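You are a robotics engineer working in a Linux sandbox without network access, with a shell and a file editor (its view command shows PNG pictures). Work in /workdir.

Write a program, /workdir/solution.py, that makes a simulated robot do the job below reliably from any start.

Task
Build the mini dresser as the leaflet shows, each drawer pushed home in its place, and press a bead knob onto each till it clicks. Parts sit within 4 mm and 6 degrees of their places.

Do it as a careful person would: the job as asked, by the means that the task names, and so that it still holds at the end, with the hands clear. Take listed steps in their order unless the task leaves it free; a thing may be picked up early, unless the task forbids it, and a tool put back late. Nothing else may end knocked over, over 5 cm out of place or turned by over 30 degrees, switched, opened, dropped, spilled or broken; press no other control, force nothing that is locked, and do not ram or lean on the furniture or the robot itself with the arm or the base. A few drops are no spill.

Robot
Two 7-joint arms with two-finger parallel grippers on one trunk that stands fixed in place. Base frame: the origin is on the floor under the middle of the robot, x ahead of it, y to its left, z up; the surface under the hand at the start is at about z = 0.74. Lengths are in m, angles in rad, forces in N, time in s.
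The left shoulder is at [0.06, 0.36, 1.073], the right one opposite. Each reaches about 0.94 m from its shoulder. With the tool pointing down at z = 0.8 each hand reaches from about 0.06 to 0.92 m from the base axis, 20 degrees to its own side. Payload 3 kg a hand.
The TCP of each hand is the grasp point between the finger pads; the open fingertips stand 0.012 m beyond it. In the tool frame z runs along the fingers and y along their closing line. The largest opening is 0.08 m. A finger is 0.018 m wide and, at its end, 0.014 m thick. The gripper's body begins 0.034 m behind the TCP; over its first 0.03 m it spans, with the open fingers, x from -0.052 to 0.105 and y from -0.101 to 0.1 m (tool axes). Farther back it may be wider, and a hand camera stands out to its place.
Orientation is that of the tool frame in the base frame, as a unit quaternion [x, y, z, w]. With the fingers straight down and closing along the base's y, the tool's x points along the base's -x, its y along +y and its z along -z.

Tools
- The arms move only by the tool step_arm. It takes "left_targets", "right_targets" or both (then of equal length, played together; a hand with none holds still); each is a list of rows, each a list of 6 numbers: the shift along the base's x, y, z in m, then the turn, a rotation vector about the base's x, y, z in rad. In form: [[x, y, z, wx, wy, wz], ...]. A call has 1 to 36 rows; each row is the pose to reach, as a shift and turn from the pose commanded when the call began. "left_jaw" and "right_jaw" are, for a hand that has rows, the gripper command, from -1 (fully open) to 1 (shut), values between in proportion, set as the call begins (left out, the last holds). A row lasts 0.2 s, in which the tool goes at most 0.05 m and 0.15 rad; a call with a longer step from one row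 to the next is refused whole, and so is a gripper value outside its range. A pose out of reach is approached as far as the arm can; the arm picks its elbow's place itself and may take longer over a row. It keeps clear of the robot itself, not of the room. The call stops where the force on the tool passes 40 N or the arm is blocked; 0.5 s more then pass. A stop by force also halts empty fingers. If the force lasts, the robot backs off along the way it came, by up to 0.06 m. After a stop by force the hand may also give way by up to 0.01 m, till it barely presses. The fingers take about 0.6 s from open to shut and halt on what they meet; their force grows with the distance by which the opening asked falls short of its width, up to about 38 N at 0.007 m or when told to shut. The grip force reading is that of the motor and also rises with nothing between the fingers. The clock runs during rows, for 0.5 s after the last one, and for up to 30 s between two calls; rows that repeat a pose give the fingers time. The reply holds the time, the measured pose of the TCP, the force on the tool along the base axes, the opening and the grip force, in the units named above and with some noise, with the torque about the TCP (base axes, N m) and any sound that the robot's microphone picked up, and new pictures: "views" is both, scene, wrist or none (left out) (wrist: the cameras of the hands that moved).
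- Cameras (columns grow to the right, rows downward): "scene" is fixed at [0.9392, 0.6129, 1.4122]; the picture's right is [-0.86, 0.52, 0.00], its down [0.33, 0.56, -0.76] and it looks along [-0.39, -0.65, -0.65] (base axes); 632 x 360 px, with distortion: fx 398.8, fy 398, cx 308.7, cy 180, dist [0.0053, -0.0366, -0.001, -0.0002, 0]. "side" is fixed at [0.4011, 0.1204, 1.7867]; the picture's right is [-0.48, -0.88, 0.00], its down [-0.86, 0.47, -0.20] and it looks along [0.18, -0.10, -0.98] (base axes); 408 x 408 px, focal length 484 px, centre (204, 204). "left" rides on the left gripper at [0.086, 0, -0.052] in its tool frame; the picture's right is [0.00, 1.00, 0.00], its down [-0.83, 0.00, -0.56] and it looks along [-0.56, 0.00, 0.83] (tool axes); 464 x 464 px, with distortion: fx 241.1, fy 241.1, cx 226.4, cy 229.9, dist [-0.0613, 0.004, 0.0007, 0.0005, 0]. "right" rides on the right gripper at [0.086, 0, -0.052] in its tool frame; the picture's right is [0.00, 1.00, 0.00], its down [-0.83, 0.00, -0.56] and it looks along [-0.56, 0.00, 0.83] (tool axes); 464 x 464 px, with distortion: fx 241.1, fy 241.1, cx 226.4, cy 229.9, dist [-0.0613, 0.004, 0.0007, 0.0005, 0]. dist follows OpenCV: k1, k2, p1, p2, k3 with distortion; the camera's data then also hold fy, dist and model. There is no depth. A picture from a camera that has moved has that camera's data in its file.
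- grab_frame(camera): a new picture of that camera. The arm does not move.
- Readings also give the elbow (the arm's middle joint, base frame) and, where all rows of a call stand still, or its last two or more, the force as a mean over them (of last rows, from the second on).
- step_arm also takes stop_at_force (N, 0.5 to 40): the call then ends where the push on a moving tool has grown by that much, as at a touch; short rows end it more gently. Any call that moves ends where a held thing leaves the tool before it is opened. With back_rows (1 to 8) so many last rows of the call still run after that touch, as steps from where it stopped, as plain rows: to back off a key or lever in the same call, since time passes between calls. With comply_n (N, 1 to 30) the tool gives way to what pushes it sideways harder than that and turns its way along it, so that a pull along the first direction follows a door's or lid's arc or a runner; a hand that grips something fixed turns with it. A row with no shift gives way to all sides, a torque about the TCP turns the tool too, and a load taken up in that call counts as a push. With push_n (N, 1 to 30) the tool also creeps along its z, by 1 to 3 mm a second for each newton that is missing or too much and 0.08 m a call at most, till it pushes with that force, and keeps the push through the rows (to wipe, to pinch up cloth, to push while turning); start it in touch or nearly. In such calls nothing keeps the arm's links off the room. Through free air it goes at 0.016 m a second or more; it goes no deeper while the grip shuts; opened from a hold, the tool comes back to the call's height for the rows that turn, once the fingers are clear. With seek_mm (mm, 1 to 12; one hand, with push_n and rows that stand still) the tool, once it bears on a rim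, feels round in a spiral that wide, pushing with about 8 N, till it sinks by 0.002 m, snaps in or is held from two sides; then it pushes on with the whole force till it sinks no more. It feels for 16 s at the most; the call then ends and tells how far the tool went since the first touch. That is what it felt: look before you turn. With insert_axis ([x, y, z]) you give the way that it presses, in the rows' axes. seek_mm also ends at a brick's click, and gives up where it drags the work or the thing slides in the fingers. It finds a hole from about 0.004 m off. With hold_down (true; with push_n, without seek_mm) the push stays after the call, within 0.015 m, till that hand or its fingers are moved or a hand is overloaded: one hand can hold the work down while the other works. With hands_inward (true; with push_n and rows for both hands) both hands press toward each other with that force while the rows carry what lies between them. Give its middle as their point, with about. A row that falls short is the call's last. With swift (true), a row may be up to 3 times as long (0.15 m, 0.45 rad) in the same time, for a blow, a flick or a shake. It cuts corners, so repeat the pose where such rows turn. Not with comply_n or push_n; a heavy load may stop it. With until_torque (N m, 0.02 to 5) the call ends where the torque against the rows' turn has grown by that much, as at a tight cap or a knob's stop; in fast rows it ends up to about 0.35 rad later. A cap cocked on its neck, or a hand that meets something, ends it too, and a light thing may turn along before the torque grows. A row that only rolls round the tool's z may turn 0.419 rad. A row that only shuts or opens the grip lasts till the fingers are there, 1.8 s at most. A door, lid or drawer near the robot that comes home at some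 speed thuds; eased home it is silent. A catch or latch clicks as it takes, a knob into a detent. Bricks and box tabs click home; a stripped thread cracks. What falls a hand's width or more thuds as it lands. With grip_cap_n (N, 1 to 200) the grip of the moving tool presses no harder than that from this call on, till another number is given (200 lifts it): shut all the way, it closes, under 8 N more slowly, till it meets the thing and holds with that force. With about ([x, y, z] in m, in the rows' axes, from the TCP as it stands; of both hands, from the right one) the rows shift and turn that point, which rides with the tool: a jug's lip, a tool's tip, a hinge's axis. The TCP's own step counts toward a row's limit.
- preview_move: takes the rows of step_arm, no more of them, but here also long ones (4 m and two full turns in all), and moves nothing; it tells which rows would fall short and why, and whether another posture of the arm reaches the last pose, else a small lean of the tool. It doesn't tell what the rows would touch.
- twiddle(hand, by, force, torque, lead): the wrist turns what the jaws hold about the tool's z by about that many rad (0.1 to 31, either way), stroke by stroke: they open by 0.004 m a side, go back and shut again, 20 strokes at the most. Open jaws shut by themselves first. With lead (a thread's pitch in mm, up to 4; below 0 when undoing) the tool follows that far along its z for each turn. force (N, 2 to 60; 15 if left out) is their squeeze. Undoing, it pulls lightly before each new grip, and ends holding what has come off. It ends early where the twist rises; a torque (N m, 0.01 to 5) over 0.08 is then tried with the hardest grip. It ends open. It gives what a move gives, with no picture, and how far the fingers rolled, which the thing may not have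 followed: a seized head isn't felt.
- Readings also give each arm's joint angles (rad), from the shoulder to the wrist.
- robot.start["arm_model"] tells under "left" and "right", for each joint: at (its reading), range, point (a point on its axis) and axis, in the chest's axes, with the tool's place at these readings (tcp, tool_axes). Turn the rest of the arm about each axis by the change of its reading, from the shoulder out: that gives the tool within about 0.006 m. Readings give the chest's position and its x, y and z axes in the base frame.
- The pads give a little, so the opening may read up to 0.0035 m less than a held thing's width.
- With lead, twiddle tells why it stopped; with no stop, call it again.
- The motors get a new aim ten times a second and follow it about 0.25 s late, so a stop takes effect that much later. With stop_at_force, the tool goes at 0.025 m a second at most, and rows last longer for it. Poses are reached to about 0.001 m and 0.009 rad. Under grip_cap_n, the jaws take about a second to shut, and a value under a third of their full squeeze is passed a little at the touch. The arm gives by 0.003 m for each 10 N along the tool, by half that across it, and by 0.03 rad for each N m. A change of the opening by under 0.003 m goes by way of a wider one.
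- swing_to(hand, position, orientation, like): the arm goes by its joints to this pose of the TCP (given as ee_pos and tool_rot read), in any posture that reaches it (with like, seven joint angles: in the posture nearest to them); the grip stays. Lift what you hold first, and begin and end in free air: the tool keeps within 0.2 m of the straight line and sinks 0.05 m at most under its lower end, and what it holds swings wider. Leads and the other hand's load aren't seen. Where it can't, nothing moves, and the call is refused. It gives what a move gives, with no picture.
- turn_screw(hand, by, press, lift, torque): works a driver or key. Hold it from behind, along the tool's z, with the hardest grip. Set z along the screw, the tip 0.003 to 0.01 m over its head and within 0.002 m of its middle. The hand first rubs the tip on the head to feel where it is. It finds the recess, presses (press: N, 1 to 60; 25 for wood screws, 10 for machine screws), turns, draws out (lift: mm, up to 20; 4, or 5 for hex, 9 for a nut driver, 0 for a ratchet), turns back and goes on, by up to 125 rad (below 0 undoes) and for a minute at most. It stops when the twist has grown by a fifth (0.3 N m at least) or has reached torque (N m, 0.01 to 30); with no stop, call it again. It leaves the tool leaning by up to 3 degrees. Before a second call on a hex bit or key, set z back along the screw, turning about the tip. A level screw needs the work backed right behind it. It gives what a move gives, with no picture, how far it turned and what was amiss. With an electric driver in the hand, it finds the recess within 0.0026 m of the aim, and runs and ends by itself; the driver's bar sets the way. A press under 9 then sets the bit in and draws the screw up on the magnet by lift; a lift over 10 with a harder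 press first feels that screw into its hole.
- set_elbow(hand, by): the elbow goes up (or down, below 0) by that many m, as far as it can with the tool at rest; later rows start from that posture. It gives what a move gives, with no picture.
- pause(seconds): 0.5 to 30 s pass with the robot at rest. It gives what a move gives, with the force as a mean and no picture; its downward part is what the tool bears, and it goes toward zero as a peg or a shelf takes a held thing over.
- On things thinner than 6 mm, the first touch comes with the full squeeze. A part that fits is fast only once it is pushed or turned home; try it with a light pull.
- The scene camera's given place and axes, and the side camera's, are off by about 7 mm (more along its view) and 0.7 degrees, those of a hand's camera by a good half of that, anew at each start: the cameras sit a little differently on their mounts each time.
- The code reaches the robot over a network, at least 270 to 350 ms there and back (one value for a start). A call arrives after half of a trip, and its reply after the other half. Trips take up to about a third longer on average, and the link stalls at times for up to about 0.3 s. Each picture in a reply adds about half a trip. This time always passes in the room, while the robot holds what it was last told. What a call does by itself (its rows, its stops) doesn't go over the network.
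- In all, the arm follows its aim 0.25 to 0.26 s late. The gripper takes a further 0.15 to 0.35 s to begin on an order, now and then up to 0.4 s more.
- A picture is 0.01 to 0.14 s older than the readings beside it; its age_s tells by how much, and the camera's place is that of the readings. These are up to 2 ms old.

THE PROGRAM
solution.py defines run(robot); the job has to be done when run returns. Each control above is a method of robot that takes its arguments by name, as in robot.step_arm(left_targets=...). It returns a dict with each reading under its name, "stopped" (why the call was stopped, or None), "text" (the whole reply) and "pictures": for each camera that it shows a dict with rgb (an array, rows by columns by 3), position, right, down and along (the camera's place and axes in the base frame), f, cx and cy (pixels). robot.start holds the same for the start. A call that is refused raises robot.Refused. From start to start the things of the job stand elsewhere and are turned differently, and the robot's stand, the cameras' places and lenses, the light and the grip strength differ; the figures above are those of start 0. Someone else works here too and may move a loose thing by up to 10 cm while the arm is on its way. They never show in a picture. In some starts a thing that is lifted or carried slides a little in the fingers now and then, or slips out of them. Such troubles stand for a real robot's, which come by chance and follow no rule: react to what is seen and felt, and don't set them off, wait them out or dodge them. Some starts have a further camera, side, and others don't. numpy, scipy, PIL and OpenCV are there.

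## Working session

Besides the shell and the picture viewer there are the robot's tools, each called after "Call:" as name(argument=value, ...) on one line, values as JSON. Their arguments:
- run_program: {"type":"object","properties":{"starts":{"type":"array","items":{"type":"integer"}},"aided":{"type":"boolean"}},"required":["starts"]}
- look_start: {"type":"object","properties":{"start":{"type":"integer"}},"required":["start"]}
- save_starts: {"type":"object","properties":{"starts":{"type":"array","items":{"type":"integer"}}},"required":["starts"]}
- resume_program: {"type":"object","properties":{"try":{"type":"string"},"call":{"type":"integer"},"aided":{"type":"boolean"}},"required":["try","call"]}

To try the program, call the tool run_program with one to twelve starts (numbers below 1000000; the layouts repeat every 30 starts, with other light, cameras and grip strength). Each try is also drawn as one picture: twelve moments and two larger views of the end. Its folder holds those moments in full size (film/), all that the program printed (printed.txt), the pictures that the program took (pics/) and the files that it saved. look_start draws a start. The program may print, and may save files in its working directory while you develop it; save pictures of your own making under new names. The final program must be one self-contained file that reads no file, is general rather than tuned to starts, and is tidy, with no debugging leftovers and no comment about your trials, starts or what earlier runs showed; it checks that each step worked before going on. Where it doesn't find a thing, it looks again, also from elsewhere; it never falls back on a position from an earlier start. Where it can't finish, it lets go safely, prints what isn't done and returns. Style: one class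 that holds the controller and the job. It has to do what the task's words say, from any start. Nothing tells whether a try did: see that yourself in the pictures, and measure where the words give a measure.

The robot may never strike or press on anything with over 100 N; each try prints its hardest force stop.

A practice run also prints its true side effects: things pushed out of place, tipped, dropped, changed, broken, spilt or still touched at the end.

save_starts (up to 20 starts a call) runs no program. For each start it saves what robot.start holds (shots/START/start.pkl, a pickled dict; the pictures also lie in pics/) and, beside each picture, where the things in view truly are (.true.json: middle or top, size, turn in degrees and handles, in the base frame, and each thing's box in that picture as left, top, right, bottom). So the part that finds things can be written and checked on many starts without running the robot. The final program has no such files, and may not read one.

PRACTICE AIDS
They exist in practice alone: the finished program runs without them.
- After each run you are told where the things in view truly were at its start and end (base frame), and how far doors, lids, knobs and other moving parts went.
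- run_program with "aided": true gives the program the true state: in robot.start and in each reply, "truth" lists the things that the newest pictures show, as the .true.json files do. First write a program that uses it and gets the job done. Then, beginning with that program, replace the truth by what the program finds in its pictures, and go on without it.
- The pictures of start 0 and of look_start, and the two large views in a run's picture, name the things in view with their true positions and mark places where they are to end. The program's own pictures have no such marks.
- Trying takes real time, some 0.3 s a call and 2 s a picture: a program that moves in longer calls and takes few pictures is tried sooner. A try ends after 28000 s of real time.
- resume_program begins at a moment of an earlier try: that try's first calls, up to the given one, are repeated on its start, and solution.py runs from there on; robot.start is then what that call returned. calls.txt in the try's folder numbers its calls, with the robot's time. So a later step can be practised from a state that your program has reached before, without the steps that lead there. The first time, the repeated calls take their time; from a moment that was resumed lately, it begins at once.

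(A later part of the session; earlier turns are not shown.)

```bash
cd /workdir/w; ls; wc -l src/*.py; cat src/a_geo.py
```

```text
a.png
arm.py
b.png
build.py
c.png
cal.py
col.py
cor0.pkl
cors.pkl
data1.py
fast.py
geo.py
head.py
ik.py
k1.py
k2.py
lg.py
lv.py
m0.png
m1.png
m1.py
m2.png
m2.py
mock.py
mont.py
proto.py
proto1.py
proto2.py
proto3.py
proto4.py
rec.py
src
src_013
t1.py
t10.py
t11.py
t12.py
t2.py
t3.py
t4.py
t5.py
t6.py
t7.py
t8.py
t9.py
up.py
vt.py
vt_add.py
  277 src/a_geo.py
   65 src/b_kit.py
  156 src/c_fit.py
  727 src/d_robot.py
    2 src/t_models.py
 1227 total
from contextlib import suppress
from copy import copy
from functools import lru_cache
from itertools import combinations, compress, product, takewhile
from types import SimpleNamespace

import cv2
import numpy as np
from scipy.spatial import ConvexHull
from scipy.spatial.transform import Rotation

MM = 0.001
DEG = np.pi / 180
UNITS = np.repeat([MM, DEG], 3)
X, Y, Z = np.eye(3)
DOWN = np.diag([-1.0, 1.0, -1.0])


# ---------------------------------------------------------------- poses

def frame(position=(0, 0, 0), rotation=np.eye(3)):
    pose = np.eye(4)
    pose[:3, :3], pose[:3, 3] = rotation, position
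    return pose


def twist(vector):
    """Pose from a shift and a rotation vector."""
    return frame(vector[:3], cv2.Rodrigues(np.array(vector[3:], float))[0])


def at(x=0.0, y=0.0, z=0.0, yaw=0.0, pitch=0.0, roll=0.0):
    """Pose from millimetres and degrees."""
    return frame(np.array([x, y, z]) * MM, Rotation.from_euler('ZYX', [yaw, pitch, roll], degrees=True).as_matrix())


def tool(x=0.0, y=0.0, z=0.0, yaw=0.0, tilt=0.0, roll=0.0):
    """Hand pointing down, turned by yaw, then leaned towards +x by tilt and towards +y by roll (mm, degrees)."""
    turn = Rotation.from_euler('XYZ', [roll, -tilt, yaw], degrees=True).as_matrix()
    return frame(np.array([x, y, z]) * MM, turn @ DOWN)


def coordinates(pose, middle):
    """The arguments of tool for a pose, with the yaw within half a turn of middle."""
    roll, tilt, yaw = Rotation.from_matrix(pose[:3, :3] @ DOWN).as_euler('XYZ', degrees=True)
    return np.r_[pose[:3, 3] / MM, (yaw - middle + 180) % 360 + middle - 180, -tilt, roll]


def inverse(pose):
    return frame(-pose[:3, 3] @ pose[:3, :3], pose[:3, :3].T)


def apply(pose, points):
    return np.asarray(points) @ pose[:3, :3].T + pose[:3, 3]


def moved(pose, shift):
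    return frame(pose[:3, 3] + shift, pose[:3, :3])


def raised(pose, height):
    return moved(pose, height * MM * Z)


def gap(start, end):
    """Shift and rotation vector that lead from one pose to another."""
    return np.r_[end[:3, 3] - start[:3, 3], Rotation.from_matrix(end[:3, :3] @ start[:3, :3].T).as_rotvec()]


def offset(reference, pose):
    """Shift in mm and turn in degrees of a pose, in the axes of a reference."""
    return gap(np.eye(4), inverse(reference) @ pose) / UNITS


def apart(one, other):
    """Distance in mm and angle in degrees between two poses."""
    return np.linalg.norm(offset(one, other).reshape(2, 3), axis=1)


def unit(vectors):
    return vectors / (np.linalg.norm(vectors, axis=-1, keepdims=True) + 1e-12)


# ---------------------------------------------------------------- shapes

# Typical log(R/G), log(G/B) of each material.
CHROMA = {'wood': (0.17, 0.23), 'white': (0.02, -0.05), 'yellow': (0.09, 0.69), 'orange': (0.45, 0.53),
          'teal': (-0.69, 0.1), 'blue': (-0.52, -0.47), 'purple': (0.35, -0.58), 'pink': (0.6, -0.33),
          'brown': (0.38, 0.1), 'groove': (0.09, 0.69), 'hand': (0.0, 0.0)}
PAINTS = list(CHROMA)


def solid(corners, paint, faces=None):
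    """Convex body with corners in mm; faces may give the paint of the two faces across one axis."""
    corners = np.array(corners, float) * MM
    planes = np.unique(ConvexHull(corners).equations.round(7) + 0.0, axis=0)
    touches = np.abs(corners @ planes[:, :3].T + planes[:, 3]) < 1e-6
    edges = [(corners[i], corners[j]) for i, j in combinations(range(len(corners)), 2)
             if (touches[i] & touches[j]).sum() > 1]
    paints = np.full(len(planes), PAINTS.index(paint))
    if faces:
        paints[np.abs(planes[:, :3] @ faces[0]) > 0.99] = PAINTS.index(faces[1])
    return SimpleNamespace(corners=corners, planes=planes, edges=np.array(edges), paints=paints)


def box(x, y, z, paint, faces=None):
    """Each extent is a (low, high) pair or a half width."""
    return solid(list(product(*[span if np.ndim(span) else (-span, span) for span in (x, y, z)])), paint, faces)


def thing(name, paint, solids, **more):
    corners = np.vstack([body.corners for body in solids])
    outline = np.vstack([np.linspace(a, b, int(np.linalg.norm(b - a) / (4 * MM)) + 2)
                         for body in solids for a, b in body.edges])
    return SimpleNamespace(name=name, paint=paint, solids=solids, corners=corners, outline=outline, pose=None,
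                           loose=False, oriented=False, radius=np.linalg.norm(corners, axis=1).max(), **more)


def cast(things, origin, rays):
    """First surface met by each unit ray: distance, index of the thing, paint and normal."""
    hit = SimpleNamespace(depth=np.full(len(rays), 9.0), index=np.full(len(rays), -1),
                          paint=np.zeros(len(rays), int), normal=np.zeros((len(rays), 3)))
    for index, item in enumerate(things):
        start, local = apply(inverse(item.pose), origin), rays @ item.pose[:3, :3]
        near = np.flatnonzero(start @ start - (local @ start) ** 2 < item.radius ** 2)
        local = local[near]
        for body in item.solids if len(near) else ():
            slope = local @ body.planes[:, :3].T + 1e-12
            reach = -(body.planes[:, :3] @ start + body.planes[:, 3]) / slope
            enter = np.where(slope < 0, reach, -9.0)
            first = enter.max(1)
            met = (first > 0) & (first < np.where(slope < 0, 9.0, reach).min(1)) & (first < hit.depth[near])
            face, ray = enter[met].argmax(1), near[met]
            hit.depth[ray], hit.index[ray], hit.paint[ray] = first[met], index, body.paints[face]
            hit.normal[ray] = body.planes[face, :3] @ item.pose[:3, :3].T
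    return hit


def clearance(movers, things):
    """Least distance between two groups of things, up to 2 cm; negative where they overlap."""
    least = 0.02
    for pair in product(movers, things):
        if np.linalg.norm(pair[0].pose[:3, 3] - pair[1].pose[:3, 3]) < pair[0].radius + pair[1].radius + least:
            for one, other in pair, pair[::-1]:
                points = apply(inverse(one.pose) @ other.pose, other.outline)
                points = points[((points > one.corners.min(0) - least) & (points < one.corners.max(0) + least)).all(1)]
                for body in one.solids if len(points) else ():
                    least = min(least, (points @ body.planes[:, :3].T + body.planes[:, 3]).max(1).min())
    return least


# ---------------------------------------------------------------- pictures

MOUNT = frame([0.0863, 0, -0.0518], Rotation.from_euler('ZY', [90, 0], degrees=True).as_matrix())
MOUNT[:3, :3] = Rotation.from_euler('Y', -34.22, degrees=True).as_matrix() @ MOUNT[:3, :3]


def viewpoint(target, distance, yaw=0.0, lean=0.0):
    """Tool pose whose camera looks at a point from a distance in mm."""
    pose = at(yaw=yaw) @ tool(tilt=lean)
    return moved(pose, target - apply(pose @ MOUNT, distance * MM * Z))


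def project(view, points, camera=None):
    """Pixels of points in the base frame; points far outside the field of view are sent off the picture."""
    camera = view.camera if camera is None else camera
    local = (points - camera[:3, 3]) @ camera[:3, :3]
    x, y = np.clip(local[:, :2] / np.maximum(local[:, 2:], 1e-4), -1.5, 1.5).T
    k1, k2, p1, p2, k3 = view.distortion
    r = x * x + y * y
    radial = 1 + r * (k1 + r * (k2 + r * k3))
    return np.c_[x * radial + 2 * p1 * x * y + p2 * (r + 2 * x * x),
                 y * radial + 2 * p2 * x * y + p1 * (r + 2 * y * y)] * view.focal + view.centre


def sight(view, pixels):
    """Unit rays through pixels, in the base frame."""
    flat = ((np.reshape(pixels, (-1, 1, 2)) - view.centre) / view.focal).astype(np.float64)
    flat = cv2.undistortPoints(flat, np.eye(3), view.distortion).reshape(-1, 2)
    return unit(np.c_[flat, np.ones(len(flat))]) @ view.camera[:3, :3].T


def on_level(view, pixels, height):
    """Where the rays through pixels meet a level plane."""
    rays, origin = sight(view, pixels), view.camera[:3, 3]
    return origin + rays * ((height - origin[2]) / np.minimum(rays[:, 2], -0.02))[:, None]


def develop(picture):
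    """A picture with its lens data, its camera's given pose, and its log-chroma planes, balanced on the board."""
    rgb = cv2.GaussianBlur(picture['rgb'].astype(np.float32), (0, 0), 0.7)
    logs = np.log(cv2.GaussianBlur(rgb, (0, 0), 0.7) + 4)
    chroma = logs[..., :2] - logs[..., 1:]
    wooden = (np.abs(chroma - CHROMA['wood']) < 0.11).all(2)
    level = np.median(rgb.max(2))
    if wooden.mean() > 0.03:
        chroma += np.float32(CHROMA['wood']) - np.median(chroma[wooden], 0)
        level = np.percentile(rgb[wooden].max(1), 70)
    chroma *= 0.7 / np.maximum(np.linalg.norm(chroma, axis=2, keepdims=True), 0.7)
    left, _, right = np.linalg.svd(np.array([picture['right'], picture['down'], picture['along']]).T)
    given = frame(picture['position'], left @ right)
    return SimpleNamespace(rgb=rgb, chroma=chroma, level=level, given=given, camera=given,
                           size=np.array(rgb.shape[1::-1]), centre=np.array([picture['cx'], picture['cy']]),
                           focal=np.array([picture['f'], picture.get('fy', picture['f'])]),
                           distortion=np.array(picture.get('dist', np.zeros(5)), float), blind=[], masks={})


def find_edges(view, item, others, reach):
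    """Pairs the visible edges of a thing with the edges in the picture within reach pixels of them.

    Returns points in the thing's frame, the pixels found for them, the edge normals there,
    and how many points were looked for.
    """
    edges = np.vstack([body.edges for body in item.solids])
    ends = project(view, apply(item.pose, edges.reshape(-1, 3))).reshape(-1, 2, 2)
    length = np.linalg.norm(ends[:, 1] - ends[:, 0], axis=1)
    counts = np.where(length < 4, 0, np.clip(length / 4, 3, 30)).astype(int)
    which = np.repeat(np.arange(len(edges)), counts)
    share = np.concatenate([np.arange(1, count + 1) / (count + 1) for count in counts])
    direction = edges[which, 1] - edges[which, 0]
    local = edges[which, 0] + share[:, None] * direction
    points, tangent, origin = apply(item.pose, local), unit(direction) @ item.pose[:3, :3].T, view.camera[:3, 3]
    pixels, distance = project(view, points), np.linalg.norm(points - origin, axis=1)
    aside = unit(np.cross(tangent, points - origin)) * (1.3 * distance / view.focal[0])[:, None]
    scene = [item] + others + view.blind
    on, before, after = (cast(scene, origin, unit(points + side * aside - origin)) for side in (0, -1, 1))
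    mine = [(hit.index == 0) & (hit.depth < distance + 0.02) for hit in (before, after)]
    step = np.array(list(CHROMA.values()))
    step = step[after.paint] - step[before.paint]
    contrast = np.linalg.norm(step, axis=1)
    differ = ((before.paint != after.paint) | ((before.normal * after.normal).sum(1) < 0.8)
              | (np.abs(before.depth - after.depth) > 0.02))
    keep = ((on.depth > distance - 0.7 * MM) & (mine[0] | mine[1]) & differ
            & (pixels > 4).all(1) & (pixels < view.size - 5).all(1))
    for hit in before, after:
        keep &= (hit.index == 0) | (hit.depth > distance - 3 * MM)
    if reach > 2.5 and (keep & (contrast > 0.3)).sum() > 0.3 * keep.sum():
        keep &= contrast > 0.3
    local, points, pixels, step, contrast = (a[keep] for a in (local, points, pixels, step, contrast))
    if not keep.any():
        return local, pixels, pixels, 0
    along = unit(project(view, points + tangent[keep] * 1e-4) - pixels)
    normal = along[:, ::-1] * [1, -1]
    normal *= np.sign(((project(view, points + aside[keep]) - pixels) * normal).sum(1))[:, None]

    offsets = np.arange(-reach - 2, reach + 2.01, 0.5)

    def profile(image):
        line = pixels[:, None] + offsets[:, None] * normal[:, None]
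        return np.mean([cv2.remap(image, (line + side * along[:, None]).astype(np.float32), None, cv2.INTER_CUBIC,
                                  borderMode=cv2.BORDER_REPLICATE) for side in (-1, 0, 1)], 0)

    rgb, chroma = profile(view.rgb), profile(view.chroma)
    slope = np.linalg.norm(rgb[:, 2:] - rgb[:, :-2], axis=2)[:, 2:-2]
    peak = (slope[:, 1:-1] >= slope[:, :-2]) & (slope[:, 1:-1] >= slope[:, 2:]) & (slope[:, 1:-1] > 2.5)
    fitting = ((chroma[:, 8:] - chroma[:, :-8]) * step[:, None]).sum(2) / (contrast[:, None] ** 2 + 1e-9)
    fitting = np.where(contrast[:, None] > 0.3, np.clip(fitting - 0.05, 0, 0.6), 1)
    merit = peak * np.sqrt(slope[:, 1:-1]) * fitting * np.exp(-0.5 * (offsets[4:-4] / reach) ** 2)
    row, best = np.arange(len(merit)), merit.argmax(1)
    a, b, c = (slope[row, best + i] for i in range(3))
    shift = offsets[4:-4][best] + 0.25 * (a - c) / np.minimum(a - 2 * b + c, -1e-6)
    found = merit[row, best] > 0
    return local[found], (pixels + shift[:, None] * normal)[found], normal[found], len(found)


def solve(misfit, spread, guess, scale):
    """Robust least squares for pixel misfits, with a prior of the given spread about zero."""
    free = np.flatnonzero(spread)
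    guess = guess.copy()
    errors = misfit(guess)
    slopes = np.array([(misfit(guess + 1e-6 * np.eye(len(guess))[i]) - errors) * 1e6 for i in free])
    prior, change = 1 / np.asarray(spread)[free] ** 2, np.zeros(len(free))
    for width in scale * np.array([3, 2, 1.5, 1, 1, 1]):
        weighted = slopes / (1 + ((errors + change @ slopes) / width) ** 2) / max(scale, 0.7) ** 2
        change = -np.linalg.solve(weighted @ slopes.T + np.diag(prior), weighted @ errors + prior * guess[free])
    guess[free] += change
    return guess
```

```bash
cd /workdir/w; cat src/b_kit.py src/c_fit.py
```

```text
# ---------------------------------------------------------------- the kit

def clipped(a, b, cut_a, cut_b):
    """Outline of a rectangle with half sizes a and b whose corners are cut off."""
    return [(u * s, v * t) for u, v in ((a, b - cut_b), (a - cut_a, b)) for s in (-1, 1) for t in (-1, 1)]


def grooves(level, half):
    """The four grooves of the plinth or the top, as dark marks on its face."""
    z = (level - 0.02, level + 0.02)
    return ([box((-45.5, 35.5), (y - half, y + half), z, 'groove') for y in (-60.5, 0, 60.5)]
            + [box((41.5 - half, 41.5 + half), 64, z, 'groove')])


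def panel_shape(half, rails=()):
    body = solid([(x, y, z) for x, z in clipped(half, 57, 2, 2) for y in (-2.5, 2.5)], 'wood', (Y, 'purple'))
    return [body] + [solid([(x * end, y * side, z) for x, z in ((34, -4), (27.5, 1)) for end in (-1, 1)
                            for y in (2.5, 8.5)], 'wood') for side in rails]


def drawer_shape(paint):
    return [box((-37.5, -32.5), 27, 21, paint), box((42.5, 45.5), 26, (-21, 14), paint),
            box((-32.5, 45.5), (23, 26), (-21, 14), paint), box((-32.5, 45.5), (-26, -23), (-21, 14), paint),
            box((-32.5, 42.5), 23, (-20.9, -18), paint, (Z, 'white')), box((-44.8, -37.5), 2.1, 2.1, 'brown')]


def bead_shape():
    rings = ((8.5, 8.1), (-5, 8.1), (-8.6, 5.7))
    return [solid([(x, y, z) for x, r in rings for y, z in clipped(r, r, 0.586 * r, 0.586 * r)], 'brown')]


def make_kit():
    """The parts by name. Each has its seat in the plinth's frame: top centre, x to the back, y to the left."""
    shelf = [solid([(x, y, z) for x, y in clipped(41.5, 27, 7, 2.5) for z in (-2.5, 2.5)], 'wood', (Z, 'white'))]
    top = [box(53, 76, 6, 'yellow'), box(6.5, 22, (6, 21), 'wood')] + grooves(-6, 5.5)
    kit = [thing('plinth', 'yellow', [box(53, 76, (-18, 0), 'yellow')] + grooves(0, 3), seat=at(), rest=18),
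           thing('back panel', 'purple', panel_shape(63.5), seat=at(41.5, 0, 43, yaw=90), rest=57),
           thing('right panel', 'purple', panel_shape(40, [1]), seat=at(-5, -60.5, 43), rest=57),
           thing('middle panel', 'purple', panel_shape(40, [1, -1]), seat=at(-5, 0, 43), rest=57),
           thing('left panel', 'purple', panel_shape(40, [-1]), seat=at(-5, 60.5, 43), rest=57),
           thing('right shelf', 'white', shelf, seat=at(-3.5, -30.25, 46.5), rest=11.5),
           thing('left shelf', 'white', shelf, seat=at(-3.5, 30.25, 46.5), rest=11.5),
           thing('top', 'yellow', top, seat=at(0, 0, 98), rest=6)]
    places = {'pink': (30.25, 21), 'teal': (-30.25, 21), 'orange': (30.25, 70), 'blue': (-30.25, 70)}
    kit += [thing(f'{paint} drawer', paint, drawer_shape(paint), seat=at(-6.5, y, z), rest=21)
            for paint, (y, z) in places.items()]
    kit += [thing(f'{paint} knob', 'brown', bead_shape(), seat=at(-53, y, z), rest=8.1)
            for paint, (y, z) in places.items()]
    return {part.name: part for part in kit}


@lru_cache(None)
def hand_shape(opening):
    """The gripper with its camera and wrist, in the tool frame; opening in mm."""
    half = opening / 2
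    shank = ((9.5, 1, -7), (9.5, 15, -7), (12, 3, -35), (12, 28, -35))
    fingers = [body for side in (-1, 1) for body in (
        box(9.5, sorted((side * half, side * (half + 14))), (-7, 12), 'hand'),
        solid([(x * end, side * (half + y), z) for x, y, z in shank for end in (-1, 1)], 'hand'))]
    palm = solid([(x * end, y, z) for x, z in ((20, -34), (30, -90)) for end in (-1, 1) for y in (-101, 101)], 'hand')
    camera = solid([(x, y, z) for x, z in ((96, -46), (113, -70), (95, -83), (77, -59)) for y in (-13, 13)], 'hand')
    return thing('hand', 'hand', fingers + [palm, camera, box((-52, -20), 17, (-90, -43), 'hand'),
                                            box(50, 50, (-240, -90), 'hand')])


# ---------------------------------------------------------------- finding and measuring

def refine(item, views, others, spread, reaches=(6, 3, 1.5, 1.5)):
    """Moves a thing onto its edges in the pictures; spread is its doubt in mm and degrees along its own axes.

    Returns the share of its visible edges that were found in place.
    """
    spread = spread * UNITS
    prior, guess, support = item.pose, np.zeros(6), 0.0
    for reach in reaches:
        found = [find_edges(view, item, others, reach) for view in views]

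        def misfit(change):
            pose = prior @ twist(change)
            return np.concatenate([((project(view, apply(pose, local)) - pixels) * normals).sum(1)
                                   for view, (local, pixels, normals, _) in zip(views, found)])

        guess = solve(misfit, spread, guess, max(0.35, reach / 5))
        item.pose = prior @ twist(guess)
        support = (np.abs(misfit(guess)) < 0.8).sum() / max(sum(edges[3] for edges in found), 12)
    return support


def paint_mask(view, paint):
    """True where a picture shows this paint."""
    if paint not in view.masks:
        a, b = view.chroma[..., 0], view.chroma[..., 1]
        light = np.clip(view.rgb.max(2), 0, 255).astype(np.uint8)
        if paint == 'white':
            mask = np.linalg.norm(view.chroma - CHROMA['white'], axis=2) < 0.14
        elif paint == 'brown':
            mask = (light < 0.57 * view.level) & (a > b + 0.02) & (a > 0.15) & (b > -0.08) & (a < 0.58)
        else:
            hues = np.array([np.arctan2(*CHROMA[name][::-1]) for name in PAINTS[2:8]])
            mask = np.cos(np.arctan2(b, a)[..., None] - hues).argmax(2) == PAINTS.index(paint) - 2
            mask &= np.hypot(a, b) > (0.53 if paint in ('yellow', 'orange') else 0.35)
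            if paint == 'yellow':
                mask &= light > 0.55 * cv2.dilate(light, np.ones((7, 7)))
        view.masks[paint] = mask
    return view.masks[paint]


def overlap(item, view, others):
    """How well a thing accounts for its paint in the picture, from 0 to 1."""
    corners = project(view, apply(item.pose, item.corners))
    low, high = corners.min(0), corners.max(0)
    margin = 0.1 * (high - low).max()
    low, high = np.maximum(low - margin, 0).astype(int), np.minimum(high + margin, view.size).astype(int)
    if (high - low < 5).any():
        return 0.0
    step = int(np.sqrt((high - low).prod() / 1500)) + 1
    pixels = np.mgrid[low[0]:high[0]:step, low[1]:high[1]:step].reshape(2, -1).T
    hit = cast([item] + others + view.blind, view.camera[:3, 3], sight(view, pixels))
    due = (hit.index == 0) & (hit.paint == PAINTS.index(item.paint))
    seen = paint_mask(view, item.paint)[pixels[:, 1], pixels[:, 0]] & (hit.index <= 0)
    return (due & seen).sum() / max((due | seen).sum(), 30)


def halves(view, pixels, floor):
    """Splits a patch in which two things may touch."""
    flat = on_level(view, pixels, floor)[:, :2]
    flat -= flat.mean(0)
    first = flat @ np.linalg.eigh(flat.T @ flat)[1][:, 1] > 0
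    for _ in range(8):
        one, other = flat[first].mean(0), flat[~first].mean(0)
        first = (flat - (one + other) / 2) @ (one - other) > 0
    return [pixels[first], pixels[~first]]


def patches(view, paint, others, floor):
    """Pixels of each patch of a paint that the other things do not account for."""
    labels = cv2.connectedComponents(paint_mask(view, paint).astype(np.uint8), connectivity=4)[1]
    for label in 1 + np.flatnonzero(np.bincount(labels.ravel())[1:] > 25):
        whole = np.argwhere(labels == label)[:, ::-1]
        for pixels in [whole] + (halves(view, whole, floor) if paint == 'yellow' else []):
            sample = pixels[::len(pixels) // 100 + 1]
            if (cast(others + view.blind, view.camera[:3, 3], sight(view, sample)).index < 0).mean() > 0.4:
                yield pixels


def standing_guesses(item, view, pixels, floor):
    """Poses of a panel on edge whose top edge bounds a patch."""
    foot = view.camera[:2, 3]
    flat = (on_level(view, pixels, floor + 2 * item.rest * MM)[:, :2] - foot).astype(np.float32)
    hull = cv2.approxPolyDP(cv2.convexHull(flat), 4 * MM, True)[:, 0]
    a, b = max(zip(hull, np.roll(hull, -1, 0)), key=lambda side: np.linalg.det(side))
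    along = unit(b - a)
    middle = foot + (a + b) / 2 + 3 * MM * along[::-1] * [1, -1]
    if abs(np.linalg.norm(b - a) / np.ptp(item.corners[:, 0]) - 1) > 0.25:
        return []
    along *= np.sign(along @ item.seat[:2, 0])
    return [at(*middle / MM, floor / MM + item.rest, np.arctan2(along[1], along[0]) / DEG)]


def lying_guesses(item, view, pixels, floor):
    """Poses of a thing at rest, one for each turn, whose outline is centred on a patch."""
    def middle(points):
        hull = cv2.moments(cv2.convexHull(points.astype(np.float32)))
        return on_level(view, np.array([hull['m10'], hull['m01']]) / (hull['m00'] + 1e-9), level)[0], hull['m00']

    level = floor + item.rest * MM
    centre, area = middle(pixels)
    guesses = []
    for yaw in range(-180, 180, 10):
        pose = moved(at(yaw=yaw), centre)
        drawn, due = middle(project(view, apply(pose, item.corners)))
        if 0.45 < area / (due + 1) < 1.5:
            guesses.append(moved(pose, centre - drawn))
    return guesses


def spot(item, view, others, floor, allowed=lambda position: True):
    """Searches a whole picture for a thing at rest. Returns a score from 0 to 1 and the best pose."""
    trial, found = copy(item), [(0.0, None)]
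    standing = item.paint == 'purple'

    def rated(pose):
        trial.pose = pose
        return overlap(trial, view, others)

    for pixels in patches(view, item.paint, others, floor):
        guesses = (standing_guesses if standing else lying_guesses)(item, view, pixels, floor)
        if guesses and allowed(guesses[0][:3, 3]):
            guess = max(guesses, key=rated)
            for yaw in [0] if standing else range(0, 360, 45 if item.paint == 'brown' else 180):
                if rated(guess @ at(yaw=yaw)) > 0.3:
                    support = refine(trial, [view], others, (8, 8, 1, 0, 0, 15), (10, 5, 2.5, 1.5))
                    found.append((support * overlap(trial, view, others), trial.pose))
    return max(found, key=lambda pair: pair[0])


def calibrate(views, plinth):
    """Fits the camera's error on its mount together with the plinth's pose. Returns the error and the support."""
    spread = np.r_[(4, 4, 4, 0.8, 0.8, 0.8) * UNITS, (20, 20, 2, 0, 0, 5) * UNITS]
    prior, guess = plinth.pose, np.zeros(12)
    for reach in 16, 8, 4, 2, 1.5:
        found = [find_edges(view, plinth, [], reach) for view in views]

        def misfit(change):
            mount, pose = twist(change[:6]), prior @ twist(change[6:])
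            return np.concatenate([((project(view, apply(pose, local), view.given @ mount) - pixels) * normals).sum(1)
                                   for view, (local, pixels, normals, _) in zip(views, found)])

        guess = solve(misfit, spread, guess, max(0.3, reach / 5))
        plinth.pose = prior @ twist(guess[6:])
        for view in views:
            view.camera = view.given @ twist(guess[:6])
    return twist(guess[:6]), (np.abs(misfit(guess)) < 0.8).sum() / max(sum(edges[3] for edges in found), 12)


def shade(view, pose, points):
    """Mean brightness at points given in mm in a thing's frame."""
    pixels = project(view, apply(pose, np.array(points) * MM)).astype(np.float32)
    return cv2.remap(view.rgb, pixels[None], None, cv2.INTER_LINEAR, borderMode=cv2.BORDER_REPLICATE).mean()
```

```bash
cd /workdir/w; sed -n 1,430p src/d_robot.py
```

```text
# ---------------------------------------------------------------- the robot

BOARD_HEIGHT = 0.748
ATTEMPTS = 4
FOUND = 0.3
FRONT = (-180, 40)
KNOB_GRIP = tool(-7.7, 0, 8.5, *FRONT)
HANDOVERS = (-160, 0), (-185, 0), (-170, -50), (-170, 50)


class DresserBuilder:
    """The left hand assembles. The right hand watches it and passes it the parts that lie on the right.

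    A step that goes wrong raises RuntimeError and is begun again from what the cameras then show.
    """

    def __init__(self, robot):
        self.robot = robot
        self.kit = make_kit()
        self.plinth = self.kit['plinth']
        self.built, self.clicked = [], False
        self.left, self.right = self.hands = [
            SimpleNamespace(name=name, side=side, mount=np.eye(4), bias=np.zeros(3), load=None)
            for name, side in (('left', 1), ('right', -1))]
        self.read(robot.start)
        for hand in self.hands:
            self.view(hand, robot.start)
            hand.aim = hand.pose

    # ------------------------------------------------------------ moving

    def read(self, reply):
        self.text = reply['text']
        if 'snap' in self.text or 'pop' in self.text:
            self.clicked = self.text.rfind('snap') > self.text.rfind('pop')
        for hand in self.hands:
            turn = Rotation.from_quat(reply[f'{hand.name}_tool_rot']).as_matrix()
            hand.force = np.array(reply[f'{hand.name}_wrist_force'])
            hand.opening = reply[f'{hand.name}_gripper_width'] / MM
            self.update(hand, frame(reply[f'{hand.name}_ee_pos'] + hand.bias, turn))

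    @staticmethod
    def update(hand, pose):
        hand.pose = pose
        if hand.load:
            hand.load.pose = pose @ hand.hold

    @staticmethod
    def route(hand, poses, pace, eased=True):
        """Poses that lead through the given ones, at most pace mm and a fifth as many degrees apart."""
        stops, path = [coordinates(pose, -70 * hand.side) for pose in poses], []
        for start, end in zip(stops, stops[1:]):
            rows = max(np.linalg.norm(end[:3] - start[:3]) / pace, np.abs(end[3:] - start[3:]).sum() / 8)
            if rows > 0.001:
                share = np.linspace(0, 1, int(rows * (1.5 if eased else 1)) + 2)[1:]
                share = share * share * (3 - 2 * share) if eased else share
                path += [tool(*(start + part * (end - start))) for part in share]
        return path or poses[-1:]

    def play(self, hand, path, **options):
        """Sends a path to the arm and keeps track of the commanded pose. Returns whether it ended at a touch."""
        while path:
            rows = list(takewhile(lambda row: np.linalg.norm(row[3:]) < 2.8, (gap(hand.aim, p) for p in path[:36])))
            reply = self.robot.step_arm(**{f'{hand.name}_targets': [row.tolist() for row in rows]}, **options)
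            self.read(reply)
            touched, reached = 'changed by as much as was asked' in self.text, path[len(rows) - 1]
            astray = bool(reply['stopped']) or (apart(reached, hand.pose) > (5, 3)).any()
            if touched:
                line = unit(rows[-1][:3])
                hand.aim = moved(hand.aim, line * (line @ gap(hand.aim, hand.pose)[:3]))
            elif astray:
                hand.aim = hand.pose
                self.mark('short', hand.name, self.text)  #DBG
            else:
                hand.aim, path = reached, path[len(rows):]
                if np.linalg.norm(hand.force) < 2 and np.abs(rows[-1][:3]).max() > 3 * MM:
                    error = gap(hand.aim, hand.pose) * (1 if (apart(hand.aim, hand.pose) > (3, 1.5)).any() else 0.2)
                    hand.aim = frame(hand.aim[:3, 3] + error[:3], twist(error)[:3, :3] @ hand.aim[:3, :3])
            self.mark('aim', hand.name, hand.aim, hand.pose, touched)  #DBG
            if hand.load and (hand.opening < hand.width - 2.5 or 'left the tool' in self.text):
                part, hand.load = hand.load, None
                part.loose = True
                self.read(self.robot.pause(seconds=1))
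                raise RuntimeError(f'the {part.name} slipped out of the fingers')
            if reply['stopped'] and not touched:
                raise RuntimeError(f'the {hand.name} arm was stopped')
            if touched or astray:
                return touched
        return False

    def move(self, hand, *poses, pace=45, **options):
        return self.play(hand, self.route(hand, [hand.aim, *poses], pace), **options)

    def feel(self, hand, goal, force, pace):
        """Goes straight towards a pose, pace mm a row, till the given force is met."""
        return self.play(hand, self.route(hand, [hand.aim, goal], pace, eased=False), stop_at_force=force)

    @staticmethod
    def jaw(hand, opening):
        return {} if opening is None else {f'{hand.name}_jaw': 1 - opening / 40}

    def open(self, hand, opening):
        """Sets the fingers' opening in mm; 0 grips."""
        hand.load = None
        self.play(hand, [hand.aim] * 2, **self.jaw(hand, opening))

    @staticmethod
    def body(hand, pose=None, opening=0):
        shape = copy(hand_shape(round(max(opening, hand.opening) if pose is None else opening)))
        shape.pose = hand.pose if pose is None else pose
        return shape

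    def around(self, *parts):
        """The located parts other than these."""
        return [other for other in self.kit.values()
                if other.pose is not None and not other.loose and not any(other is part for part in parts)]

    def room(self, hand, pose, opening, ignore=None):
        """Clearance in mm of the hand and its load at a pose."""
        movers = [self.body(hand, pose, opening)]
        if hand.load:
            movers.append(copy(hand.load))
            movers[1].pose = pose @ hand.hold
        things = self.around(hand.load, ignore) + [self.body(other) for other in self.hands if other is not hand]
        lowest = min(apply(mover.pose, mover.corners)[:, 2].min() for mover in movers)
        return min(clearance(movers, things), lowest - self.floor() + 8 * MM) / MM

    def travel(self, hand, goal, opening=None):
        """Goes to a pose by the lowest way that is free."""
        if (apart(hand.aim, goal) < 1).all() and (opening is None or abs(opening - hand.opening) < 2):
            return False
        widest = max(hand.opening, opening or 0)
        margin = min(self.room(hand, hand.aim, widest), self.room(hand, goal, widest), 9) - 1
        start, end = (coordinates(pose, -70 * hand.side) for pose in (hand.aim, goal))
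        ways = [[goal]]
        for height in max(start[2], end[2]) + np.array([0, 25, 55, 95, 140]):
            up, over = (tool(*stop[:2], height, *stop[3:]) for stop in (start, end))
            turn = (start[3:] + end[3:]) / 2
            ways += [[up, *corner, over, goal] for corner in (
                [], [tool(start[0], end[1], height, *turn)], [tool(end[0], start[1], height, *turn)])]
        for way in ways:
            if all(self.room(hand, pose, widest) > margin for pose in self.route(hand, [hand.aim, *way], 12, False)):
                return self.move(hand, *way, **self.jaw(hand, opening))
        raise RuntimeError(f'the {hand.name} hand has no free way')

    def reaches(self, hand, *poses):
        path = self.route(hand, [hand.aim, *poses], 45, False)
        rows = [gap(hand.aim, pose).tolist() for pose in path[::-4][::-1]]
        try:
            return 'fall short' not in self.robot.preview_move(**{f'{hand.name}_targets': rows})['text']
        except self.robot.Refused:
            return False

    # ------------------------------------------------------------ looking

    def floor(self):
        return BOARD_HEIGHT if self.plinth.pose is None else self.plinth.pose[2, 3] - self.plinth.rest * MM

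    def site(self, x, y, z):
        """A point given in mm from the middle of the plinth's upper face."""
        return apply(self.plinth.pose, np.array([x, y, z]) * MM)

    def suited(self, near, far):
        """A value between those that suit a plinth near to the robot and one far from it."""
        return np.interp(self.plinth.pose[0, 3], (0.54, 0.7), (near, far))

    def seat(self, part):
        return self.plinth.pose @ part.seat

    def on_board(self, position):
        x, y, _ = apply(inverse(self.plinth.pose), position) / MM
        return -330 < x < 95 and abs(y) < 480

    def view(self, hand, reply):
        view = develop(reply['pictures'][hand.name])
        view.camera = view.given @ hand.mount
        pose = view.given @ inverse(MOUNT)
        hand.bias = hand.bias + gap(hand.pose, pose)[:3]
        self.update(hand, pose)
        view.blind = [self.body(other) for other in self.hands]
        self.seen = getattr(self, 'seen', 0) + 1; view.number = self.seen; self.mark('view', view.number, hand.name, view.camera, [(h.pose, h.opening) for h in self.hands])  #DBG
        return view

    def look(self, hand, goal=None, opening=None):
        if goal is not None:
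            self.travel(hand, goal, opening)
        return self.view(hand, self.robot.grab_frame(camera=hand.name))

    def fit(self, part, views, spread, reaches=(6, 3, 1.5, 1.5)):
        """Measures a part that is about where it is thought to be. Returns whether the pictures show it there."""
        before, others = part.pose, self.around(part)
        score = refine(part, views, others, spread, reaches) * max(overlap(part, view, others) for view in views)
        self.note('fit', part, before, score, views)  #DBG
        if score < FOUND:
            part.pose = before
        return score >= FOUND

    def register(self, view):
        """Measures the plinth anew; what is built on it goes along."""
        before = self.plinth.pose
        if self.fit(self.plinth, [view], (1, 1, 0, 0, 0, 0.5), (4, 2, 1.5)):
            for part in self.built:
                part.pose = self.plinth.pose @ inverse(before) @ part.pose

    def watch(self):
        """Pictures from both hands, the right one's brought into line with the left one's by the plinth."""
        near, far = self.look(self.left), self.look(self.right)
        self.register(near)
        plinth = copy(self.plinth)
        if refine(plinth, [far], self.around(self.plinth), (1, 1, 1, 0, 0, 0), (4, 2, 1.5)) > FOUND:
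            far.camera = moved(far.camera, gap(plinth.pose, self.plinth.pose)[:3])
        self.mark('anchor', far.number, far.camera)  #DBG
        return [near, far]

    def spot(self, part, view):
        """Searches a picture for a part at rest. Returns whether it was found."""
        others = self.around(part)
        score, pose = spot(part, view, others, self.floor(), self.on_board)
        if score > 1.4 * FOUND:
            before = part.pose  #DBG
            part.pose, part.loose, part.oriented = pose, False, part.paint != 'brown'
            self.note('spot', part, before, score, [view])  #DBG
        return score > 1.4 * FOUND

    def search(self, hand, parts, outlooks=()):
        """Looks over the hand's half of the board till the parts are found."""
        sweep = [viewpoint(self.site(x, y * hand.side, 0), distance, yaw * hand.side, -10) for x, y, distance, yaw in (
            (-130, 60, 280, 0), (-60, 270, 270, 0), (-60, 180, 250, -40), (-150, -60, 260, -30), (-170, 250, 240, 0))]
        for part in parts:
            part.loose = True
        for outlook in [*outlooks, *sweep]:
            view = self.look(hand, outlook, 80)
            parts = [part for part in parts if not self.spot(part, view)]
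            if not parts:
                return
        raise RuntimeError('could not find the ' + ', '.join(part.name for part in parts))

    def survey(self):
        """Finds the plinth, and on it each hand camera's true place."""
        for x, y in (420, 0), (480, 0), (380, 60), (440, -100):
            posts = {'left': tool(x, 330 + y, 1080, -15), 'right': tool(x + 30, y - 280, 1070, 28)}
            views = {hand.name: self.look(hand, posts[hand.name], 80) for hand in self.hands}
            score, pose = max((spot(self.plinth, view, [], BOARD_HEIGHT) for view in views.values()),
                              key=lambda pair: pair[0])
            if score > 1.5 * FOUND:
                break
        else:
            raise RuntimeError('could not find the plinth')
        self.plinth.pose = pose @ at(yaw=0 if pose[0, 0] > 0 else 180)
        lean, back = self.suited(0, 14), self.suited(-20, -5)
        for hand in self.right, self.left:
            rounds = [views[hand.name]] + [
                self.look(hand, viewpoint(self.site(0, 0, 0), distance, yaw * hand.side, tilt))
                for distance, yaw, tilt in ((270, 0, back), (255, 45, lean), (225, 0, lean), (255, -90, 0))]
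            hand.mount, support = calibrate(rounds, self.plinth)
            self.note('cal', self.plinth, None, support, rounds); self.mark('mount', hand.name, hand.mount)  #DBG
            if support < 0.4:
                raise RuntimeError(f'the {hand.name} camera could not be calibrated')
            if hand is self.right:
                self.park()

    def find_carcass(self):
        """Finds the panels, shelves and top. The uprights stand in their racks in the order in which they go in."""
        parts = [self.kit[name] for name in ('top', 'back panel', 'left panel', 'middle panel', 'right panel',
                                             'right shelf', 'left shelf')]
        self.search(self.left, parts, [viewpoint(self.site(*point), *stand) for point, stand in (
            ((0, 130, 20), (230, 0, 0)), ((-20, 220, 20), (260, -35, -10)), ((-20, 200, 20), (260, 35, -5)))])
        uprights, shelves = parts[2:5], parts[5:]
        for part, pose in zip(uprights, sorted((part.pose for part in uprights), key=lambda pose: -pose[1, 3])):
            part.pose = pose
        for part, pose in zip(shelves, sorted((part.pose for part in shelves), key=lambda pose: pose[0, 3])):
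            part.pose = pose

    # ------------------------------------------------------------ handling

    def locate(self, hand, part):
        """Measures a part from above before it is gripped; searches for it if it is no longer there."""
        view = self.look(hand)
        play = (5, 5, 0, 0, 0, 8) if part.paint == 'brown' else (5, 5, 1, 0.5, 0.5, 5)
        if not (self.fit(part, [view], play) or self.spot(part, view)):
            part.loose = True
            if hand is self.left and part.paint not in ('yellow', 'white', 'purple'):
                raise RuntimeError(f'the {part.name} is not where it was put')
            self.search(hand, [part], [viewpoint(part.pose[:3, 3], 260, 0, -10)])
        elif part.paint == 'brown':
            self.orient_knob(part, view)

    def choose_grip(self, hand, part, grips):
        """The first of the grips that is free and within reach: the tool's pose, the width and the opening for it."""
        for grip, width, opening in grips(part):
            goal = part.pose @ grip
            fingers = self.body(hand, goal, opening)
            goal = moved(goal, Z * max(self.floor() + 1.5 * MM - apply(goal, fingers.corners)[:, 2].min(), 0))
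            yaw = coordinates(goal, -70 * hand.side)[3]
            if (abs(yaw + 70 * hand.side) < 165 and goal[2, 2] < -0.7
                    and all(self.room(hand, raised(goal, height), opening, part) > 3 for height in (0, 20, 40, 65))
                    and self.reaches(hand, raised(goal, 65), goal)):
                return goal, width, opening
        raise RuntimeError(f'the {part.name} lies where it cannot be gripped')

    def pick(self, hand, part, grips, lift, stand_off=np.eye(4)):
        """Grips a part and lifts it. The grips are a function of the part, as its pose may change."""
        if hand.load is part:
            return
        if part.loose:
            self.search(hand, [part], [viewpoint(part.pose[:3, 3], 260, 0, -10)])
        goal, width, opening = self.choose_grip(hand, part, grips)
        for _ in range(6):
            self.travel(hand, raised(goal, 65) @ stand_off, opening)
            self.locate(hand, part)
            before, (goal, width, opening) = goal, self.choose_grip(hand, part, grips)
            if (apart(before, goal) < (10, 10)).all():
                break
        else:
            raise RuntimeError(f'the {part.name} does not stay in one place')
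        self.move(hand, raised(goal, 45))
        for _ in range(2):
            self.move(hand, goal, pace=7, stop_at_force=4)
            if apart(hand.pose, goal)[0] < 2:
                self.open(hand, 0)
                break
        if abs(hand.opening - width) > 3:
            self.open(hand, opening)
            self.move(hand, raised(hand.aim, 60))
            raise RuntimeError(f'the fingers did not close on the {part.name}')
        self.take(hand, part, goal, opening)
        self.move(hand, raised(hand.aim, lift), pace=12)

    @staticmethod
    def take(hand, part, goal, opening):
        """Notes how a part sits in the fingers, which were sent to a goal and have centred it between them."""
        miss = offset(hand.pose, goal)
        hand.hold = hand.grip = at(miss[0], 0, miss[2]) @ inverse(goal) @ part.pose
        hand.load, hand.width, hand.source, hand.clear = part, hand.opening, part.pose, opening

    def gauge(self, hand, views):
        """Measures how the load sits in the fingers. Returns how far it has slid, in mm and degrees."""
        part = hand.load
        across = np.abs(hand.hold[1, :3]) > 0.7
        spread = np.r_[np.where(across, 0.7, 5), np.where(across, 5, 0.7)]
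        if part.paint == 'brown':
            spread = np.array([2, 0.3, 0.4, 0, 1, 0.5])
        if not (self.fit(part, views, spread, (10, 5, 2.5, 1.5)) or self.fit(part, views, 3 * spread, (24, 12, 6, 3, 1.5))):
            raise RuntimeError(f'the {part.name} is not seen in the fingers')
        hand.hold = inverse(hand.pose) @ part.pose
        self.mark('slid', part.name, offset(hand.grip, hand.hold))  #DBG
        return apart(hand.grip, hand.hold)

    @staticmethod
    def bearing(hand, pose):
        """The tool pose that puts the load at a pose."""
        return pose @ inverse(hand.hold)

    def lower(self, hand, target, height, pace=2):
        """Lowers the load from a height onto a pose. Returns whether it got there; if not, lifts it again."""
        self.move(hand, self.bearing(hand, raised(target, height)), pace=15)
        self.feel(hand, self.bearing(hand, raised(target, -2)), 4, pace)
        self.mark('lower', hand.load.name, offset(target, hand.load.pose), hand.force)  #DBG
        if hand.load.pose[2, 3] - target[2, 3] < 2 * MM:
            return True
        self.move(hand, self.bearing(hand, raised(target, height + 4)), pace=10)
        return False

    def release(self, hand, lift=50):
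        self.open(hand, hand.clear)
        self.move(hand, raised(hand.aim, lift), pace=25)

    def back_off(self, opening):
        """Lets go at the dresser's front and draws the left hand straight back."""
        self.open(self.left, opening)
        self.move(self.left, moved(self.left.aim, -30 * MM * self.plinth.pose[:3, 0]), pace=15)

    def set_down(self, hand, target):
        """Puts the load down gently, on whatever it meets first."""
        self.travel(hand, self.bearing(hand, raised(target, 22)))
        self.feel(hand, self.bearing(hand, raised(target, 5)), 3, 3)
        if np.linalg.norm(hand.force) < 2 and hand.load.pose[2, 3] - target[2, 3] < 6 * MM:
            self.feel(hand, self.bearing(hand, raised(target, -1.5)), 3, 1.5)
        self.release(hand)

    def confirm(self, part, views, play):
        """Checks that a part sits in its place; play is the freedom that it has there."""
        if not self.fit(part, views, play):
            raise RuntimeError(f'the {part.name} is not seen in its place')
        if (apart(self.seat(part), part.pose) > (3, 4)).any():
            raise RuntimeError(f'the {part.name} is not home')

    # ------------------------------------------------------------ the steps

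    @staticmethod
    def nudges(step):
        """Offsets to try in turn, in two directions."""
        return step * np.array([(0, 0), (0, 0), (0, 1), (0, -1), (-1, 0), (1, 0), (-1, 1), (-1, -1), (1, 1), (1, -1),
                                (-2, 0), (2, 0), (0, 2), (0, -2)])

    def park(self):
        self.travel(self.right, self.plinth.pose @ tool(self.suited(-40, -130), -300, 190))

    def stand_guard(self):
        """Puts the right hand where its camera sees the dresser from the side."""
        self.travel(self.right, viewpoint(self.site(0, 0, 45), 410, self.suited(72, 55), self.suited(27, 33)), 80)

    def stand_panel(self, part):
        hand = self.left
        grips = ([tool(self.suited(25, 42), 0, 39, 180, self.suited(0, -10))] if part.name == 'back panel'
                 else [tool(-12, 0, 39, 0, tilt) for tilt in (self.suited(6, 14), 0)])
        self.pick(hand, part, lambda _: [(grip, 5, 24) for grip in grips], 28, at(y=-30))
        self.stand_guard()
        self.travel(hand, self.bearing(hand, self.seat(part) @ at(x=-14, z=28)))
        for shift in self.nudges(0.9):
            self.gauge(hand, self.watch())
            if self.lower(hand, self.seat(part) @ at(*shift), 18):
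                self.release(hand, 55)
                return self.confirm(part, self.watch(), (1.5, 1, 1, 1.5, 1, 1))
        raise RuntimeError(f'the {part.name} does not go into its groove')

    def bay(self, part, views):
        """A shelf's or drawer's seat, centred between the two uprights as they stand."""
        seat, sway = self.seat(part), []
        for name in 'middle panel', 'left panel' if part.seat[1, 3] > 0 else 'right panel':
            panel = self.kit[name]
            self.fit(panel, views, (0.5, 0.7, 0, 0.7, 0, 0.4), (3, 1.5, 1.5))
            front = np.array([-40 * MM, 0, part.seat[2, 3] - panel.seat[2, 3]])
            sway.append(apply(inverse(self.seat(panel)) @ panel.pose, front)[1] / MM)
        self.mark('sway', part.name, sway)  #DBG
        return seat @ at(y=np.clip(np.mean(sway), -2, 2))

    def entered(self, part):
```

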